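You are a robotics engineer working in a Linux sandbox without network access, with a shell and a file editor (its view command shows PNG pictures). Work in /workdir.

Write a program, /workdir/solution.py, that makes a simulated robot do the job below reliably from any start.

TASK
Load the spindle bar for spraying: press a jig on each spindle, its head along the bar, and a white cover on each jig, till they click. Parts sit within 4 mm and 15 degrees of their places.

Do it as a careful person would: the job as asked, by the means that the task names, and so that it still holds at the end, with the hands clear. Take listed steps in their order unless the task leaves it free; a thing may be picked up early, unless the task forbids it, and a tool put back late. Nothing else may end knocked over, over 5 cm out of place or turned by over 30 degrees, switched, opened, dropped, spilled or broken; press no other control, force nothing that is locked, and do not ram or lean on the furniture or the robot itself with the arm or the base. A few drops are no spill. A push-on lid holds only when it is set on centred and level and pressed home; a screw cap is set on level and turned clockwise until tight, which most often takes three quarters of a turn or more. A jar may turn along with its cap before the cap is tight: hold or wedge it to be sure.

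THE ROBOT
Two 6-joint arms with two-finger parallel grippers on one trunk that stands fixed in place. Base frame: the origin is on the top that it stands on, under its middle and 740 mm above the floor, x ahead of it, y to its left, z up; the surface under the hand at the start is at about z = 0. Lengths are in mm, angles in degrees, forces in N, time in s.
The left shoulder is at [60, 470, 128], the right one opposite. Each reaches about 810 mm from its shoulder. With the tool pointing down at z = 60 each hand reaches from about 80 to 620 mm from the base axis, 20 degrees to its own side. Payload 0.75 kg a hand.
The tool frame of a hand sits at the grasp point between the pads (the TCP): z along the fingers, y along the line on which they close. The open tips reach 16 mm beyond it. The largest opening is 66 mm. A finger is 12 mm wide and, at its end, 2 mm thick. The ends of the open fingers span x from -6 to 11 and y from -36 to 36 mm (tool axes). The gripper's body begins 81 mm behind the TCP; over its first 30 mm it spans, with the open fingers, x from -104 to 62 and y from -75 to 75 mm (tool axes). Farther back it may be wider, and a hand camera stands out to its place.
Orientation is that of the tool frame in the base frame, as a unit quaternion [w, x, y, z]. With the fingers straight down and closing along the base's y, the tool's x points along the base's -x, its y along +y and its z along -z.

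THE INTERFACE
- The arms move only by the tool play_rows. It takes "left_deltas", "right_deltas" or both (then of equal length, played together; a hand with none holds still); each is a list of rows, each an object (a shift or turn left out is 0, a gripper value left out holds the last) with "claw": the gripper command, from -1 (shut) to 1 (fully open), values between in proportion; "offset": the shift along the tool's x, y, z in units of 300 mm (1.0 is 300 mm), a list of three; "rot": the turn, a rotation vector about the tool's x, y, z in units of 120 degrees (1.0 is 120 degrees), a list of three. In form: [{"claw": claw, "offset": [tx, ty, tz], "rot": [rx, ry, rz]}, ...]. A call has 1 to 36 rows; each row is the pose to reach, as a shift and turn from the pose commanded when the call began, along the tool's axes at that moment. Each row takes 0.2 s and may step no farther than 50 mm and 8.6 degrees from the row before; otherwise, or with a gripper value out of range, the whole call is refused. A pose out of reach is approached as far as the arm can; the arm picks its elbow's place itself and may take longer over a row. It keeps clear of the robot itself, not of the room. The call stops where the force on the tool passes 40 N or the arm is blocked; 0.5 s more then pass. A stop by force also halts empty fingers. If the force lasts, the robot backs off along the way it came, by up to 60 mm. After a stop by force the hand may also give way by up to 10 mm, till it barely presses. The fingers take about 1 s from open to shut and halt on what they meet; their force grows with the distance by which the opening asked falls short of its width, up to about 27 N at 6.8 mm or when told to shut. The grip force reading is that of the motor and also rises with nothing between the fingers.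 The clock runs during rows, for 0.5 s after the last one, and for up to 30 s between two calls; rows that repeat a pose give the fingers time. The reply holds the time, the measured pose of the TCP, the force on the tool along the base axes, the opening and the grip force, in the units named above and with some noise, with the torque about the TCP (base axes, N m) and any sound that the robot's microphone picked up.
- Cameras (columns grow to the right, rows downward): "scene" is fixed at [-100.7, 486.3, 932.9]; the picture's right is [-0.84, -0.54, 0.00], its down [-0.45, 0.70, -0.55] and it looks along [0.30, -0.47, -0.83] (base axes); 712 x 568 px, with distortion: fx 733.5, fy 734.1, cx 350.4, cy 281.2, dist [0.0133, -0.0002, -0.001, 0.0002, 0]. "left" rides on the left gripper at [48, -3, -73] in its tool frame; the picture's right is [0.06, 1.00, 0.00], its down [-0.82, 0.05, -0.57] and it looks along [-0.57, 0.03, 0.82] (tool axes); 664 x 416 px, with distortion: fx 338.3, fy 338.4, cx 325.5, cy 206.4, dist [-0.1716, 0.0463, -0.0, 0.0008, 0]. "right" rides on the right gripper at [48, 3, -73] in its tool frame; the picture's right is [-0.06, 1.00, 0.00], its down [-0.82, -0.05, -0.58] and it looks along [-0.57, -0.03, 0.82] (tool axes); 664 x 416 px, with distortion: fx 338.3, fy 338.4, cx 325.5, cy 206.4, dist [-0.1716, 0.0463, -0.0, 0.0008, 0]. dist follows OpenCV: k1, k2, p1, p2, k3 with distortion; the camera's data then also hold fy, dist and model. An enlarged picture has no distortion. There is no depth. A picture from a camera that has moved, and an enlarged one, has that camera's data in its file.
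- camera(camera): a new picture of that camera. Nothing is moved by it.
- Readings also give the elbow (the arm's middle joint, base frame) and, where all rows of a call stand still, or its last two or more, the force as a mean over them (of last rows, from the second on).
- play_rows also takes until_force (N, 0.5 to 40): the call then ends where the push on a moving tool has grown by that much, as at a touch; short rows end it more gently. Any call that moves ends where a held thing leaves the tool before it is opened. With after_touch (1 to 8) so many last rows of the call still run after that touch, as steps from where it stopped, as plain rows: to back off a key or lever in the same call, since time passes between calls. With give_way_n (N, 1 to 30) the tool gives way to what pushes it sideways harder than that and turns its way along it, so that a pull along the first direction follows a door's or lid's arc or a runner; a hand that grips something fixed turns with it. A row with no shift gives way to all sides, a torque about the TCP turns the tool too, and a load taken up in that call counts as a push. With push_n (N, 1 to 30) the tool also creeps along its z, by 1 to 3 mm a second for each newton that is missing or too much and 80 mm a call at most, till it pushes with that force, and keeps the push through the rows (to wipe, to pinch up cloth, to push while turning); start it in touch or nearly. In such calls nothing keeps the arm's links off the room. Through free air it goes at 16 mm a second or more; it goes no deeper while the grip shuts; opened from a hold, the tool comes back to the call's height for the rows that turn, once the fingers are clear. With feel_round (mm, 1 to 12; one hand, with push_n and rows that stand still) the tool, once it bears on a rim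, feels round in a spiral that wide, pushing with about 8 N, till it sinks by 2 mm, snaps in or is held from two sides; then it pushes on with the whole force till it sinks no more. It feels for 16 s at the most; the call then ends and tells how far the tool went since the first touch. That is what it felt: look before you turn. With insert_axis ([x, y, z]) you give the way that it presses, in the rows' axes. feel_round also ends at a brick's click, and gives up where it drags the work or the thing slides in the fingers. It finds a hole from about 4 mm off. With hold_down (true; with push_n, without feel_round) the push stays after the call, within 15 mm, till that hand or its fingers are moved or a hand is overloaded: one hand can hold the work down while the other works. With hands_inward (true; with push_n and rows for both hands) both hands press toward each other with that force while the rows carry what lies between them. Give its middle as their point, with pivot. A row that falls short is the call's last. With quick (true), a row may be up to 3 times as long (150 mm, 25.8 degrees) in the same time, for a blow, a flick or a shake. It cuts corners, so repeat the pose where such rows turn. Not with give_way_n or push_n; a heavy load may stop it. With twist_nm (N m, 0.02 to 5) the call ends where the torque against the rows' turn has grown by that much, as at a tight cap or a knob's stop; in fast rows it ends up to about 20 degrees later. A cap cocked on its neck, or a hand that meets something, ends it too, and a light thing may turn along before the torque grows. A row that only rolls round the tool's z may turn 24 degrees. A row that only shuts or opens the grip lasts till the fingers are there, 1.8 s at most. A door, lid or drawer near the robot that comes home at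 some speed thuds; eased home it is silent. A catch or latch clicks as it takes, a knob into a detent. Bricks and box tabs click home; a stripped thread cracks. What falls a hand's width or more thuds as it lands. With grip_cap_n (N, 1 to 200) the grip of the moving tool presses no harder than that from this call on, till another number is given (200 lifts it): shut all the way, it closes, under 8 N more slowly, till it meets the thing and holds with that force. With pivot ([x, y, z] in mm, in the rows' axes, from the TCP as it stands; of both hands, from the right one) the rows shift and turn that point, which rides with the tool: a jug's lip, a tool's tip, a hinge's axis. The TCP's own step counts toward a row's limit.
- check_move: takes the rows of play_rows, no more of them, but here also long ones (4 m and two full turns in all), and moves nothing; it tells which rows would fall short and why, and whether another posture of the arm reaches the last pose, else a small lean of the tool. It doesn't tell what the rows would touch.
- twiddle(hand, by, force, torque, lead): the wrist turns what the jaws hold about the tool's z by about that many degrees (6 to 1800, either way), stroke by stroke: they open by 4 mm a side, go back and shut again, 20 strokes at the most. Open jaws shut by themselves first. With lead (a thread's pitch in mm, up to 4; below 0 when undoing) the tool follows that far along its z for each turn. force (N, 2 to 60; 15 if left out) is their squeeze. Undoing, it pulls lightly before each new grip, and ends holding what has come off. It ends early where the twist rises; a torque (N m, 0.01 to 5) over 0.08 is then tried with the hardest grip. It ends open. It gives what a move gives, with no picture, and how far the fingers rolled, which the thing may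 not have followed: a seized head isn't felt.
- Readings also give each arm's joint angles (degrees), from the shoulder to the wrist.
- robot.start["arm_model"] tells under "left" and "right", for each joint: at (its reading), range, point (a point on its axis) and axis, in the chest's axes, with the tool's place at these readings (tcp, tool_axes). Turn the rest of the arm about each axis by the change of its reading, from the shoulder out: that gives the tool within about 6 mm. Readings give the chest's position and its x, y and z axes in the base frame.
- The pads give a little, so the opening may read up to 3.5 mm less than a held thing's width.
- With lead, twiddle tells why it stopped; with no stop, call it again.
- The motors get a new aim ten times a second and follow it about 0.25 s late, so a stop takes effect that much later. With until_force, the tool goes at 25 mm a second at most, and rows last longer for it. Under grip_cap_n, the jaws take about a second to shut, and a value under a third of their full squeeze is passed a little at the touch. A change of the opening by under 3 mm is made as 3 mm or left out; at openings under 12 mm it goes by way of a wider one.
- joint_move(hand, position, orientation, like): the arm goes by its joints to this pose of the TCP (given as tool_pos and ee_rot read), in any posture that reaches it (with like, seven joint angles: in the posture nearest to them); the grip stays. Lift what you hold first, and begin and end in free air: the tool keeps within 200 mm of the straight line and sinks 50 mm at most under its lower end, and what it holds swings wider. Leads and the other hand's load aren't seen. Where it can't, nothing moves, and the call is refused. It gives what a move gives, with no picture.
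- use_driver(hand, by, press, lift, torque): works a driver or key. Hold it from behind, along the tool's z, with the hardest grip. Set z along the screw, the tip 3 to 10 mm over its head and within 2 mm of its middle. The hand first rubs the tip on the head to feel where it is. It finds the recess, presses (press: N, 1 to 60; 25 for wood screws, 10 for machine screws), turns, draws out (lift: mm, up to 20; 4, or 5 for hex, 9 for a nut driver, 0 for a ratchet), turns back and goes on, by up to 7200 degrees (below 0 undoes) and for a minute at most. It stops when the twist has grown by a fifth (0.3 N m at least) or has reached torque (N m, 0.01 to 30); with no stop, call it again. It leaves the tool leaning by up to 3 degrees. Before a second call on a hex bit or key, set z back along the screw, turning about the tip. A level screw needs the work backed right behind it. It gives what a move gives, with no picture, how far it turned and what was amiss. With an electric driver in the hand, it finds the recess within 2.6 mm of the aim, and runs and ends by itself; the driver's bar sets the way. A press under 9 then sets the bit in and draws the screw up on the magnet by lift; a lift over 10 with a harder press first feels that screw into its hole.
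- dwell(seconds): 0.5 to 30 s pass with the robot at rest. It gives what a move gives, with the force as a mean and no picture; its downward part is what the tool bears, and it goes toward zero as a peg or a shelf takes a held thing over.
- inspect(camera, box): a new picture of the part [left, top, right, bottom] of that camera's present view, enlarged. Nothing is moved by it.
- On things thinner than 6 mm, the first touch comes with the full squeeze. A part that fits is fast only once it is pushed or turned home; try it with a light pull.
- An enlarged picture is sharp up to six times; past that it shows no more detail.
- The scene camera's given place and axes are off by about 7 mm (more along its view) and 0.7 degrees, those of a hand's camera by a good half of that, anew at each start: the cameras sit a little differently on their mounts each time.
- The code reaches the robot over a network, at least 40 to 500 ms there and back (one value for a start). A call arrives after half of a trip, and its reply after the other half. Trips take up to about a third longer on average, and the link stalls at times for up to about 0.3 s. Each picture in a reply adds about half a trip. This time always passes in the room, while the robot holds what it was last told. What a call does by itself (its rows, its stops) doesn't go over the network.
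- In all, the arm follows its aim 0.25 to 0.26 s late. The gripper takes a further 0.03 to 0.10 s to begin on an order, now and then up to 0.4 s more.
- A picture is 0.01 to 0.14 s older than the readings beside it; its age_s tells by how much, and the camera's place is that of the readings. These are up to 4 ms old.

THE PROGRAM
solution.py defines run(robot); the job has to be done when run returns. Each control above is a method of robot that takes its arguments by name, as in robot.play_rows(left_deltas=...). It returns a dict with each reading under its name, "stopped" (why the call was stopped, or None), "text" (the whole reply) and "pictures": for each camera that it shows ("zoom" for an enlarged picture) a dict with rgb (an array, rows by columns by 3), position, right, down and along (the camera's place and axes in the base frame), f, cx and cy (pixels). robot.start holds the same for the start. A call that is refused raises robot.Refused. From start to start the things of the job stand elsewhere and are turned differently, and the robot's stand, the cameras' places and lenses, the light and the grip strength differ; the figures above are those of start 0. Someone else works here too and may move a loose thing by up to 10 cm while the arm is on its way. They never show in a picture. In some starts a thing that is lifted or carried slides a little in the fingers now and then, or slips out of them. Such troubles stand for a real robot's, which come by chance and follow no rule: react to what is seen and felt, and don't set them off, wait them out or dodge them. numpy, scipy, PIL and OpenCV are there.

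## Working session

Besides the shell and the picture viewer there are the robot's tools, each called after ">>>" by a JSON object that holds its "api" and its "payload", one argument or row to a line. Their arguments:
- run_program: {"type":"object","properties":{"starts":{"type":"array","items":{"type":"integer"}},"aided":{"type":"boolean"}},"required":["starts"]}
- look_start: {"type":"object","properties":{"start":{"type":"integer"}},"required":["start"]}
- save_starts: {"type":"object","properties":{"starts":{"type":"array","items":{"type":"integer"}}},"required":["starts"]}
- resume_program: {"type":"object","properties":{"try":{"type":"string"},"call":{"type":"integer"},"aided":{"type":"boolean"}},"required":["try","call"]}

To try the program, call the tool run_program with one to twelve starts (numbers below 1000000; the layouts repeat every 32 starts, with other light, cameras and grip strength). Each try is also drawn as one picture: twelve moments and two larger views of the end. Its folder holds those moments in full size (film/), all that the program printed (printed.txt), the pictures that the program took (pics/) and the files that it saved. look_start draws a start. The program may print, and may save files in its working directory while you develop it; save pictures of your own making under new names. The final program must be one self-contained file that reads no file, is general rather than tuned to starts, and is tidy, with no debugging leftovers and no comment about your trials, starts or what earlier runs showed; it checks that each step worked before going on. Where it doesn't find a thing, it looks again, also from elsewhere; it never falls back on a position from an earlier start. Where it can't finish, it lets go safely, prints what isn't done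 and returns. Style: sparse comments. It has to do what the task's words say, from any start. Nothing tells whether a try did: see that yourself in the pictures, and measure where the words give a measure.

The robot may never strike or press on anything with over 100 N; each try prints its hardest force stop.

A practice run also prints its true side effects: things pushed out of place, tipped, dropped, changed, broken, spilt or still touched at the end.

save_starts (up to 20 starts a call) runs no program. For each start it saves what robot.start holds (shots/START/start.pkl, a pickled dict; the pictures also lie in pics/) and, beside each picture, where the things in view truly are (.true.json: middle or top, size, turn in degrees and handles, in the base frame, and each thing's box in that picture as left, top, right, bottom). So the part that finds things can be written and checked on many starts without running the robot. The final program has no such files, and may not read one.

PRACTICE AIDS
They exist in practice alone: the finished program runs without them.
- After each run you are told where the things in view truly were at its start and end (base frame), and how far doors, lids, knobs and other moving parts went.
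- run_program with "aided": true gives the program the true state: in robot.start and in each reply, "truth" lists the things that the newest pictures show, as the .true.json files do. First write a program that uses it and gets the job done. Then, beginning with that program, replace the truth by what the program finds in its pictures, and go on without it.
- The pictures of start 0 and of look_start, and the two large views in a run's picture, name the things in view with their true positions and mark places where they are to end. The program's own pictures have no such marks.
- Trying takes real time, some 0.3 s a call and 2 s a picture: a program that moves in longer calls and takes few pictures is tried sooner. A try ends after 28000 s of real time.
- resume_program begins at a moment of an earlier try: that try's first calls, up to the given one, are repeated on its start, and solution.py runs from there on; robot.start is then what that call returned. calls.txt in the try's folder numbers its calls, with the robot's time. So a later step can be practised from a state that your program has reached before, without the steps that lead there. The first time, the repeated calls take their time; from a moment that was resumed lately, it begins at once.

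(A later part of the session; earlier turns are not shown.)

```bash
cd /workdir && cut -c1-230 runs/014_start0/log.txt; ls runs/014_start0
```

```text
MOVE right J [262.8  40.3  12.1] 0 2.1 tip[ 0 -2 25] a[ 0.  -0.9 -0.5] x[ 0.   0.5 -0.9] 12 8.3
 examine [ 0.6  0.3  0.6 -1.   0.   0.4] 0.76
 at grasp [ 0.2 -0.3  0.2  0.1  0.   0.4] [-1.7 -3.3  0.9]
 closed 10.8 12.0 26.8 [-0.3 -1.1  0.4  0.5 -0.1 -0. ] [-1.5 -3.4  0. ]
 in hand [-1.6 -0.5  0.9  1.   0.3 -0.8] 0.82 10.8
 in hand [ 0.   0.1  0.1  0.5  0.  -0.1] 0.86 10.8
 target [ 0.  0.  0.  0. -0. -0.] 0.0
   above [-0.   0.5 38.4  0.4  0.2  0.1] F [ 0.2 -0.4  1.1] lead [-0.1 -0.   0.  -1.   0.6  0.8] q [ 57.8  14.1 120.5 -90.9  49.6 123.6] 10.8
   34.0 [ 0.2 -0.6 35.4 -0.1 -0.   0.3] F [0.6 0.3 1.5] lead [-0.1  0.  -0.1 -0.3  0.6  0.3] q [ 57.8  14.7 120.8 -92.5  49.8 125.4] 10.8
   30.0 [-0.4 -0.7 30.6 -0.1  0.2 -0. ] F [-0.1  0.3  1.7] lead [ 0.2 -0.1 -0.1 -0.5  0.4  0.5] q [ 57.8  15.4 120.8 -92.8  50.1 126.1] 10.8
   20.0 [ 0.2 -0.7 20.6 -0.2  0.1  0.1] F [0.8 0.6 2.1] lead [ 0.2 -0.1 -0.1 -0.2  0.4  0.2] q [ 57.8  17.  121.2 -94.6  50.2 128.8] 10.8
   10 [ 1.1 -0.9 11.  -0.2 -0.   0.2] F [-1.   0.4  1.5] lead [ 0.2 -0.1  0.1 -0.2  0.5  0.3] q [ 57.8  18.5 121.3 -96.   50.3 131. ] 10.8
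   3 [ 0.3 -1.4  4.1 -0.2 -0.1 -0.1] F [0.  0.5 1.9] lead [ 0.2 -0.1  0.1 -0.4  0.5  0.3] q [ 57.8  19.5 121.4 -96.9  50.5 132.5] 10.8
   0 [ 0.7 -1.9  3.9 -0.6 -0.   0.1] F [-0.3 -1.7  6. ] lead [ 0.2  0.1  0.1 -0.2  0.1  0.4] q [ 57.8  19.8 121.5 -97.5  50.9 133.1] 10.8
   -3 [ 0.8 -2.4  3.3 -0.8 -0.2 -0.1] F [-3.1 -3.2 10.5] lead [ 0.2  0.3  0.2 -0.3 -0.5  0.5] q [ 57.8  20.1 121.4 -97.8  51.2 133.6] 10.8
   -6 [ 0.9 -2.6  3.2 -1.2 -0.3  0.3] F [-3.1 -2.3 12.9] lead [ 0.2  0.8 -0.1  0.4 -0.5  0.2] q [ 57.8  20.1 121.8 -98.9  51.2 134.6] 10.8
   -9 [ 0.9 -2.7  3.1 -1.5 -0.4  0. ] F [-3.8 -4.5 16.1] lead [ 0.1  1.  -0.1  0.6 -0.9  0.5] q [ 57.9  20.3 121.8 -99.   51.7 135. ] 10.8
   -12 [ 1.  -3.   3.1 -1.7 -0.6 -0.1] F [-7.  -4.7 20.1] lead [ 0.1  1.4 -0.1  0.4 -1.   0.6] q [ 58.   20.4 121.8 -99.2  51.9 135.5] 10.8
   -15 [ 1.2 -3.2  3.  -2.1 -0.6 -0.2] F [-8.  -7.8 23.1] lead [-0.1  1.7 -0.   0.5 -1.3  1. ] q [ 58.1  20.6 121.7 -99.3  52.3 135.8] 10.8
   !! right ['heard: snap'] None 59.8
   -18 [ 1.4 -3.7  2.6 -2.5 -0.4 -0.2] F [-20.6 -15.3  28.2] lead [-0.3  1.8  0.  -0.3 -1.7  1.2] q [ 58.1  20.9 121.7 -99.8  52.8 136.2] 10.8
 in hand [-0.4  0.  -0.1  2.   0.7  0.1] 0.83 10.8
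 mounted True [ 1.  -3.7  2.5 -0.4  0.3 -0.1] [ 0.2 -3.7  1.5 -1.1 -0.1  0.6] 0.67
MOVE left J [156.4  92.6   8.4] 3 1.0 tip[ 0 -2 25] a[ 0.  -0.9 -0.5] x[ 0.   0.5 -0.9] 12 3.1
 examine [-0.1 -0.6  0.9 -0.1 -0.1  0.3] 0.8
 at grasp [ 0.5  0.3  0.3  0.  -0.1  0.1] [ 2.  -4.7 -2.1]
 closed 10.8 12.0 27.3 [ 0.2  0.4  0.1  0.1 -0.   0.1] [ 0.9 -1.7 -0.2]
 in hand [ 1.3  0.6  0.5  0.8 -0.5  0.4] 0.85 10.8
 in hand [-0.1  0.3  0.2  0.5  0.2  0.3] 0.93 10.8
 target [ 0.   0.1 -0.  -0.   0.   0. ] 0.91
   above [ 0.7  0.9 36.4  0.3 -0.1 -0.2] F [ 1.9 -2.6 -2.3] lead [-0.  -1.6 -0.2  0.6 -0.  -0.3] q [ -63.2   23.9  104.3   82.    53.3 -121.6] 10.8
   34.0 [-0.5 -1.  35.7 -0.2  0.  -0.2] F [-2.5  4.3  1.2] lead [-0.1 -0.3 -0.7  0.3  0.3 -0.3] q [ -63.1   24.3  104.1   82.8   53.5 -122.4] 10.8
   30.0 [ 1.8  0.1 30.5 -0.4  0.1  0. ] F [ 0.2 -0.6  1.6] lead [ 0.  -0.2 -0.4 -0.2  0.2  0.5] q [ -63.2   24.7  104.8   83.6   53.7 -123.9] 10.8
   20.0 [-0.6  0.3 20.4 -0.1  0.1 -0.2] F [-2.3  3.3  1. ] lead [ 0.1 -0.3 -0.9  0.2 -0.1 -0.1] q [ -63.3   26.   104.7   84.4   53.3 -125.3] 10.8
   10 [ 0.6 -0.3 10.5 -0.1  0.3  0. ] F [-0.2 -1.1  1.8] lead [-0.1 -0.2 -0.1  0.2  0.   0.1] q [ -63.1   27.2  105.1   85.5   53.2 -127.4] 10.8
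   3 [-0.5 -0.   3.4  0.1  0.   0. ] F [-1.9  5.6  1.5] lead [ 0.  -0.4 -0.6  0.7 -0.  -0.5] q [ -63.2   28.2  104.9   85.7   53.2 -128. ] 10.8
   0 [-0.5 -0.3  2.5 -0.3  0.2 -0.4] F [-0.6  1.1  4.9] lead [-0.  -0.  -0.1 -0.1  0.1  0. ] q [ -63.2   28.3  105.3   86.9   53.  -129.1] 10.8
   -3 [-0.6 -0.8  1.9 -0.3  0.2  0.3] F [-4.5  4.8  6. ] lead [ 0.  -0.  -0.4  0.3 -0.1 -0.7] q [ -63.3   28.7  104.8   86.3   53.6 -128.9] 10.8
   -6 [-0.7 -1.4  1.7 -0.9  0.2 -0.1] F [-2.9  2.4 10.8] lead [ 0.   0.3  0.1 -0.  -0.6 -0.3] q [ -63.3   28.7  105.2   87.5   53.6 -129.8] 10.8
   -9 [-0.8 -1.7  1.6 -1.2  0.2 -0.1] F [-6.6  6.3 15.2] lead [ 0.1  0.6  0.1 -0.5 -0.8 -0.6] q [ -63.3   28.9  105.2   87.8   53.8 -130.1] 10.8
   -12 [-0.8 -2.   1.4 -1.4  0.3 -0.2] F [-7.3  7.  16.7] lead [ 0.1  0.9 -0.  -0.7 -0.9 -0.6] q [ -63.3   28.9  105.3   88.3   53.9 -130.7] 10.8
   -15 [-0.9 -2.2  1.4 -1.4  0.5  0. ] F [-10.1  11.   17.2] lead [ 0.1  1.2 -0.7 -0.2 -1.  -1.1] q [ -63.3   29.   105.2   88.1   54.  -130.7] 10.8
   -18 [-1.2 -2.3  1.2 -1.6  0.5  0.1] F [-15.   14.5  21.9] lead [ 0.1  1.5 -0.6 -0.4 -1.2 -1.3] q [ -63.3   29.2  105.1   88.2   54.1 -131. ] 10.8
   -21 [-1.2 -2.7  1.2 -2.3  0.5 -0.4] F [-11.   10.6  22.1] lead [ 0.3  1.8 -0.3 -0.7 -1.4 -0.7] q [ -63.4   29.2  105.7   89.7   54.3 -132.1] 10.8
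 in hand [ 0.3 -0.4 -0.4  1.8 -0.6  0.7] 0.83 10.8
   !! left ['heard: snap'] None 116.9
 mounted False [-0.9 -3.   0.8 -0.5 -0.1  0.3] [ 0.1 -2.3  0.4 -0.9  0.1 -0.2] 0.88
MOVE left J [355.2 349.6   8.2] 2 1.4 tip[ 0 -2 25] a[ 0.  -0.9 -0.5] x[ 0.   0.5 -0.9] 12 120.0
 examine [-0.3  0.2 -0.4  0.4 -0.1 -0.8] 0.76
 at grasp [-0.9  0.1  0.3  0.2 -0.1 -0.1] [-0.1  0.8  1.2]
 closed 10.8 12.0 26.8 [-0.6 -0.3  0.3  0.2 -0.  -0.2] [1.4 0.8 4. ]
 in hand [ 0.2  1.4 -0.6  1.5  0.2  0.6] 0.84 10.8
 in hand [-0.1  0.1  0.2  0.3  0.2  0.4] 0.92 10.8
 target [-0.1  0.3 -0.1 -0.  -0.   0. ] 0.92
   above [-0.2 -0.5 37.8 -0.2  0.2 -0. ] F [ 0.4 -1.1  2. ] lead [ 0.3 -0.5  0.1  0.3 -0.3  0.2] q [ -67.8   37.1   80.4   74.1   59.3 -110.4] 10.8
   34.0 [ 1.4  0.3 31.   0.   0.1  0.2] F [-0.7 -1.   2.3] lead [ 0.3 -0.4 -0.3  0.  -0.2  0.6] q [ -67.8   37.6   80.9   74.4   59.2 -111.3] 10.8
   30.0 [ 0.8 -0.2 28.2  0.3 -0.1 -0.1] F [-2.3  4.7  0.8] lead [ 0.2 -0.3 -1.1  0.1 -0.   0.2] q [ -67.7   37.8   80.8   74.3   58.8 -111.1] 10.8
   20.0 [ 1.   0.5 19.4 -0.   0.   0.1] F [ 1.5 -0.9  1.9] lead [ 0.1 -0.2 -0.4  0.3 -0.   0.5] q [ -67.8   38.7   81.3   75.4   58.8 -113. ] 10.8
   10 [ 0.3  0.4  8.5  0.2 -0.3 -0.3] F [-1.1  1.   1. ] lead [ 0.1 -0.3 -0.5  0.5 -0.  -0.2] q [ -67.8   39.8   81.5   75.9   58.2 -113.9] 10.8
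   3 [ 0.4 -0.1  3.  -0.  -0.3 -0.1] F [-1.2  3.   1.8] lead [ 0.1 -0.3 -0.5  0.4  0.1 -0.1] q [ -67.8   40.5   81.4   76.5   58.4 -114.9] 10.8
   0 [-0.3 -0.8  2.6 -0.2 -0.2 -0.2] F [-3.1  2.9  4. ] lead [ 0.1 -0.1 -0.4  0.4 -0.3 -0.4] q [ -67.8   40.7   81.3   76.8   58.3 -115.1] 10.8
   -3 [-0.4 -1.   2.3 -0.4 -0.4 -0.3] F [-2.6  3.4  6.7] lead [ 0.1  0.1  0.1  0.4 -0.4 -0.8] q [ -67.8   40.8   81.3   77.    58.4 -115.1] 10.8
   -6 [-0.2 -1.7  1.9 -0.8 -0.2 -0.1] F [-4.8  6.1  9.4] lead [ 0.1  0.2  0.1 -0.  -0.7 -0.4] q [ -67.8   41.    81.4   77.6   58.5 -115.9] 10.8
   -9 [-0.3 -1.7  1.8 -0.8 -0.  -0.1] F [-4.7  5.6 12.3] lead [ 0.1  0.5  0.  -0.4 -0.8 -0.6] q [ -67.8   41.    81.5   77.7   58.5 -116.2] 10.8
   -12 [-0.5 -1.9  1.8 -1.  -0.  -0.1] F [-7.3  8.  15.3] lead [ 0.1  0.8  0.1 -0.4 -0.9 -0.8] q [ -67.8   41.1   81.5   78.    58.6 -116.4] 10.8
   -15 [-0.7 -2.4  1.6 -1.4  0.1 -0.2] F [-9.7  9.9 18. ] lead [ 0.1  1.  -0.  -0.6 -1.  -0.7] q [ -67.8   41.1   81.6   78.5   58.6 -116.9] 10.8
   -18 [-0.6 -2.4  1.6 -1.5 -0.1 -0.2] F [-9.4 12.5 19. ] lead [ 0.2  1.3  0.1 -0.7 -1.2 -1.1] q [ -67.9   41.2   81.6   78.6   58.7 -116.9] 10.8
   -21 [-0.8 -2.5  1.4 -1.8  0.  -0.1] F [-12.5  15.   21.5] lead [ 0.2  1.5  0.1 -0.7 -1.5 -1.2] q [ -67.9   41.4   81.5   78.9   58.9 -117.2] 10.8
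 in hand [ 0.3 -0.1 -0.4  1.6 -0.4 -0. ] 0.88 10.8
 mounted False [-0.6 -2.6  1.1 -0.2 -0.3 -0.1] [-0.2 -2.9  1.5 -1.1  0.1 -0.8] 0.9
MOVE right C [ 241.1 -159.7   19.6] 0 5.3 tip[ 0  0 -2] a[ 0.  0. -1.] x[-1.  0. -0.] 12 70.9
 examine [-1.  -0.4  1.2 -0.6 -0.3 -0.2] 0.72
 at grasp [ 0.8  1.   0.3 -0.3  0.2  0.1] [-0.5 -1.1 -2.6]
 closed 23.7 24.2 27.0 [ 0.5  0.8  0.  -0.3  0.2  0.1] [ 0.3  0.3 -0.2]
 in hand [ 0.7  0.4  1.7 -2.2  3.7  0.2] 0.74 23.7
 in hand [ 0.5  0.2 -0.9 -0.3 -1.1 -0.1] 0.83 23.7
 target [ 0.  0.  0.  0. -0. -0.] 0.0
   above [ 1.3 -0.1 35.   0.2 -0.3 -0.2] F [-5.7 -3.4 -2.7] lead [-0.2 -0.4 -0.8 -0.1  0.1 -0. ] q [ 39.4  22.6  69.7  -2.8  86.7 126. ] 23.7
   30.299999999999997 [-0.1  0.  30.2 -0.  -0.1 -0.1] F [1.  1.2 1.5] lead [-0.2 -0.6  0.3  0.3 -0.5 -0.3] q [ 39.4  22.9  70.1  -2.5  86.  126.1] 23.7
   26.299999999999997 [-0.4  0.4 26.4 -0.   0.  -0.1] F [1.2 1.2 2.1] lead [-0.1 -0.7  0.4  0.2 -0.5 -0.3] q [ 39.4  23.   70.7  -2.4  85.2 126.1] 23.7
   16.299999999999997 [ 0.4  0.2 15.1 -0.2  0.2 -0.1] F [2.2 1.2 2.3] lead [ 0.  -0.8  0.   0.  -0.2 -0.2] q [ 39.2  23.1  72.7  -2.2  83.1 126. ] 23.7
   10 [-0.4  0.4 11.1  0.4  0.1  0.4] F [-0.2  0.4  1.7] lead [-0.  -0.4  0.1 -0.1 -0.1  0.3] q [ 39.4  23.   73.6  -2.6  81.9 125.8] 23.7
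   3 [-0.8  0.5  5.7  0.3  0.4  0.3] F [1.4 0.8 3.1] lead [ 0.1 -0.3  0.3  0.2 -0.3  0.3] q [ 39.4  23.2  74.4  -2.4  80.8 125.9] 23.7
   !! right ['heard: snap'] None 224.2
   0 [-0.7  0.2  3.5  0.3  0.3  0.5] F [ 1.8  1.2 12.3] lead [-0.  -0.2  0.3 -0.2 -0.4  0.4] q [ 39.4  23.2  74.9  -2.5  80.4 125.8] 23.7
 in hand [ 0.3  0.2 -0.4  1.7 -0.6 -0. ] 0.81 23.7
 mounted True [-0.4  0.4  3.1  2.  -0.3  0.5] [ 0.4  1.1  4.6 -0.7  2.2  0.5] 0.86
MOVE left C [107.6  -8.9  12.6] [120.  80.] 7.3 tip[0 0 0] a[-0.3  0.9 -0.3] x[-1.  -0.2  0.1] 12 178.2
 examine [ 0.6  1.   0.1 -1.5 -0.2 -0.3] 0.94
 at grasp [-0.7  0.   0.2 -0.1 -0.2  0.1] [ 0.3  0.8 -3. ]
 closed 33.6 32.5 26.6 [-0.2 -1.1 -0.6 -0.1 -0.1  0.6] [-0.7 -0.2  0.3]
 in hand [0.1 0.2 1.  0.8 0.5 1.1] 0.83 33.6
 in hand [ 0.1 -0.2  0.1 -0.4 -0.1 -0.2] 0.84 33.6
 down [ 0.   0.2 -0.7  0.  -0.   0.1] [ 1.4 -0.5  2.3] 3.4686406204840523
MOVE left C [120.   80.   15.7] 3 0.8 tip[ 0  0 -7] a[ 0.  0. -1.] x[1. 0. 0.] 12 271.8
 examine [ 0.8 -2.6 -1.1 -0.  -0.  -1. ] 0.91
 at grasp [-0.2  0.2  0.6 -0.  -0.2 -0. ] [0.6 0.2 0.9]
 closed 23.4 24.2 26.3 [ 1.1 -0.4  1.3 -0.  -0.  -0. ] [ 0.9 -2.   6.2]
 in hand [-0.3  0.1  0.2  1.5 -1.   0.1] 0.86 23.4
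 in hand [-0.1 -0.1 -0.2 -0.1 -0.1  0.5] 0.81 23.4
 target [ 0.  0.  0.  0. -0. -0.] 0.0
   above [ 0.2 -0.7 33.8 -0.  -0.  -0.2] F [ 0.4 -0.8 -1.7] lead [-0.1 -1.8 -1.3  0.2  0.5 -0.2] q [ -44.3   39.3   42.8   -1.7   99.4 -136. ] 23.4
   30.299999999999997 [ 0.9 -0.3 30.7  0.1 -0.3 -0.1] F [ 6.8 -5.6  2.7] lead [-0.1 -1.6 -0.3  0.3 -0.  -0.1] q [ -44.3   39.1   43.7   -1.9   98.5 -136. ] 23.4
   26.299999999999997 [ 1.2  0.6 27.7  0.2 -0.2 -0.1] F [ 5.8 -6.5  1.2] lead [-0.1 -1.8  0.4  0.2 -0.4 -0.2] q [ -44.3   39.3   43.9   -1.7   98.  -136. ] 23.4
   16.299999999999997 [ 1.1  0.2 15.1 -0.2  0.1 -0.2] F [ 8.6 -7.4  1.4] lead [-0.1 -2.4  0.5  0.2 -0.6 -0.2] q [ -44.3   39.3   46.3   -1.7   96.1 -136. ] 23.4
   10 [ 0.9  0.1  9.1 -0.2  0.1 -0.2] F [ 7.4 -7.2  1.8] lead [-0.1 -2.4  0.4  0.2 -0.6 -0.2] q [ -44.3   39.1   47.8   -1.7   94.8 -135.9] 23.4
   3 [ 0.4  0.2  3.2  0.1  0.1 -0.3] F [ 7.7 -7.2  2. ] lead [-0.1 -2.  -0.   0.1 -0.3 -0.3] q [ -44.3   38.7   49.7   -1.6   93.1 -135.9] 23.4
   0 [ 0.4  0.1  2.1  0.3 -0.5 -0.1] F [ 9.3 -8.4  3.8] lead [-0.2 -1.4 -0.7 -0.2  0.4 -0.2] q [ -44.3   38.1   51.    -1.8   91.8 -135.9] 23.4
   -3 [-0.2  0.1  2.7  0.3 -0.2 -0.1] F [ 1.7 -1.1  4.6] lead [-0.2 -0.3  0.2  0.1 -0.  -0.2] q [ -44.3   38.2   50.7   -1.6   92.2 -136. ] 23.4
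   !! left ['heard: snap'] None 325.1
   -6 [ 0.7  0.8  1.3  0.5 -0.5 -0.1] F [-5.2  4.2  8.8] lead [-0.2 -0.3  0.5 -0.3 -0.6 -0.2] q [ -44.3   38.2   51.    -1.7   91.6 -135.9] 23.4
 in hand [ 0.1 -0.1  0.2  0.3 -0.6  0. ] 0.77 23.4
 mounted True [ 0.9  0.8  1.5  0.8 -1.1 -0.1] [ 0.3  0.9  2.8  1.5 -1.9 -0.7] 0.82
MOVE left C [184.  -15.3  12.9] [160.   0.] 7.4 tip[ 0  1 -1] a[ 0.   0.9 -0.3] x[ 1. -0.  0.] 12 329.5
 examine [-0.   1.1 -0.6 -1.9  0.1 -0. ] 0.92
 at grasp [-0.5 -1.  -0.1  0.3  0.1 -0.1] [ 0.1 -5.1 -1.2]
 closed 32.1 32.5 26.4 [-0.2 -1.   0.6  0.2 -0.3  0. ] [ 0.9 -6.   0.9]
 in hand [-0.8 -0.5  1.1 -5.3 -0.5  0.2] 0.87 32.1
 in hand [ 0.  -0.1  0.1 -1.6  0.  -0.1] 0.87 32.1
 down [-0.1 -0.6 -0.3 -0.1 -0.1 -0.1] [ 2.1 -3.5 -2.4] 1.7502069465647168
MOVE right C [160.    0.   15.7] 2 1.7 tip[ 3  0 -4] a[ 0.5  0.  -0.9] x[0.9 0.  0.5] 12 235.3
 examine [ 0.  0.  0.  0.  0. -0.] 0.0
TROUBLE the part isn't where it was
calls.txt
film
film.png
log.txt
pics
printed.txt
shots0.jpg
shots1.jpg
shots2.jpg
solution.py
```

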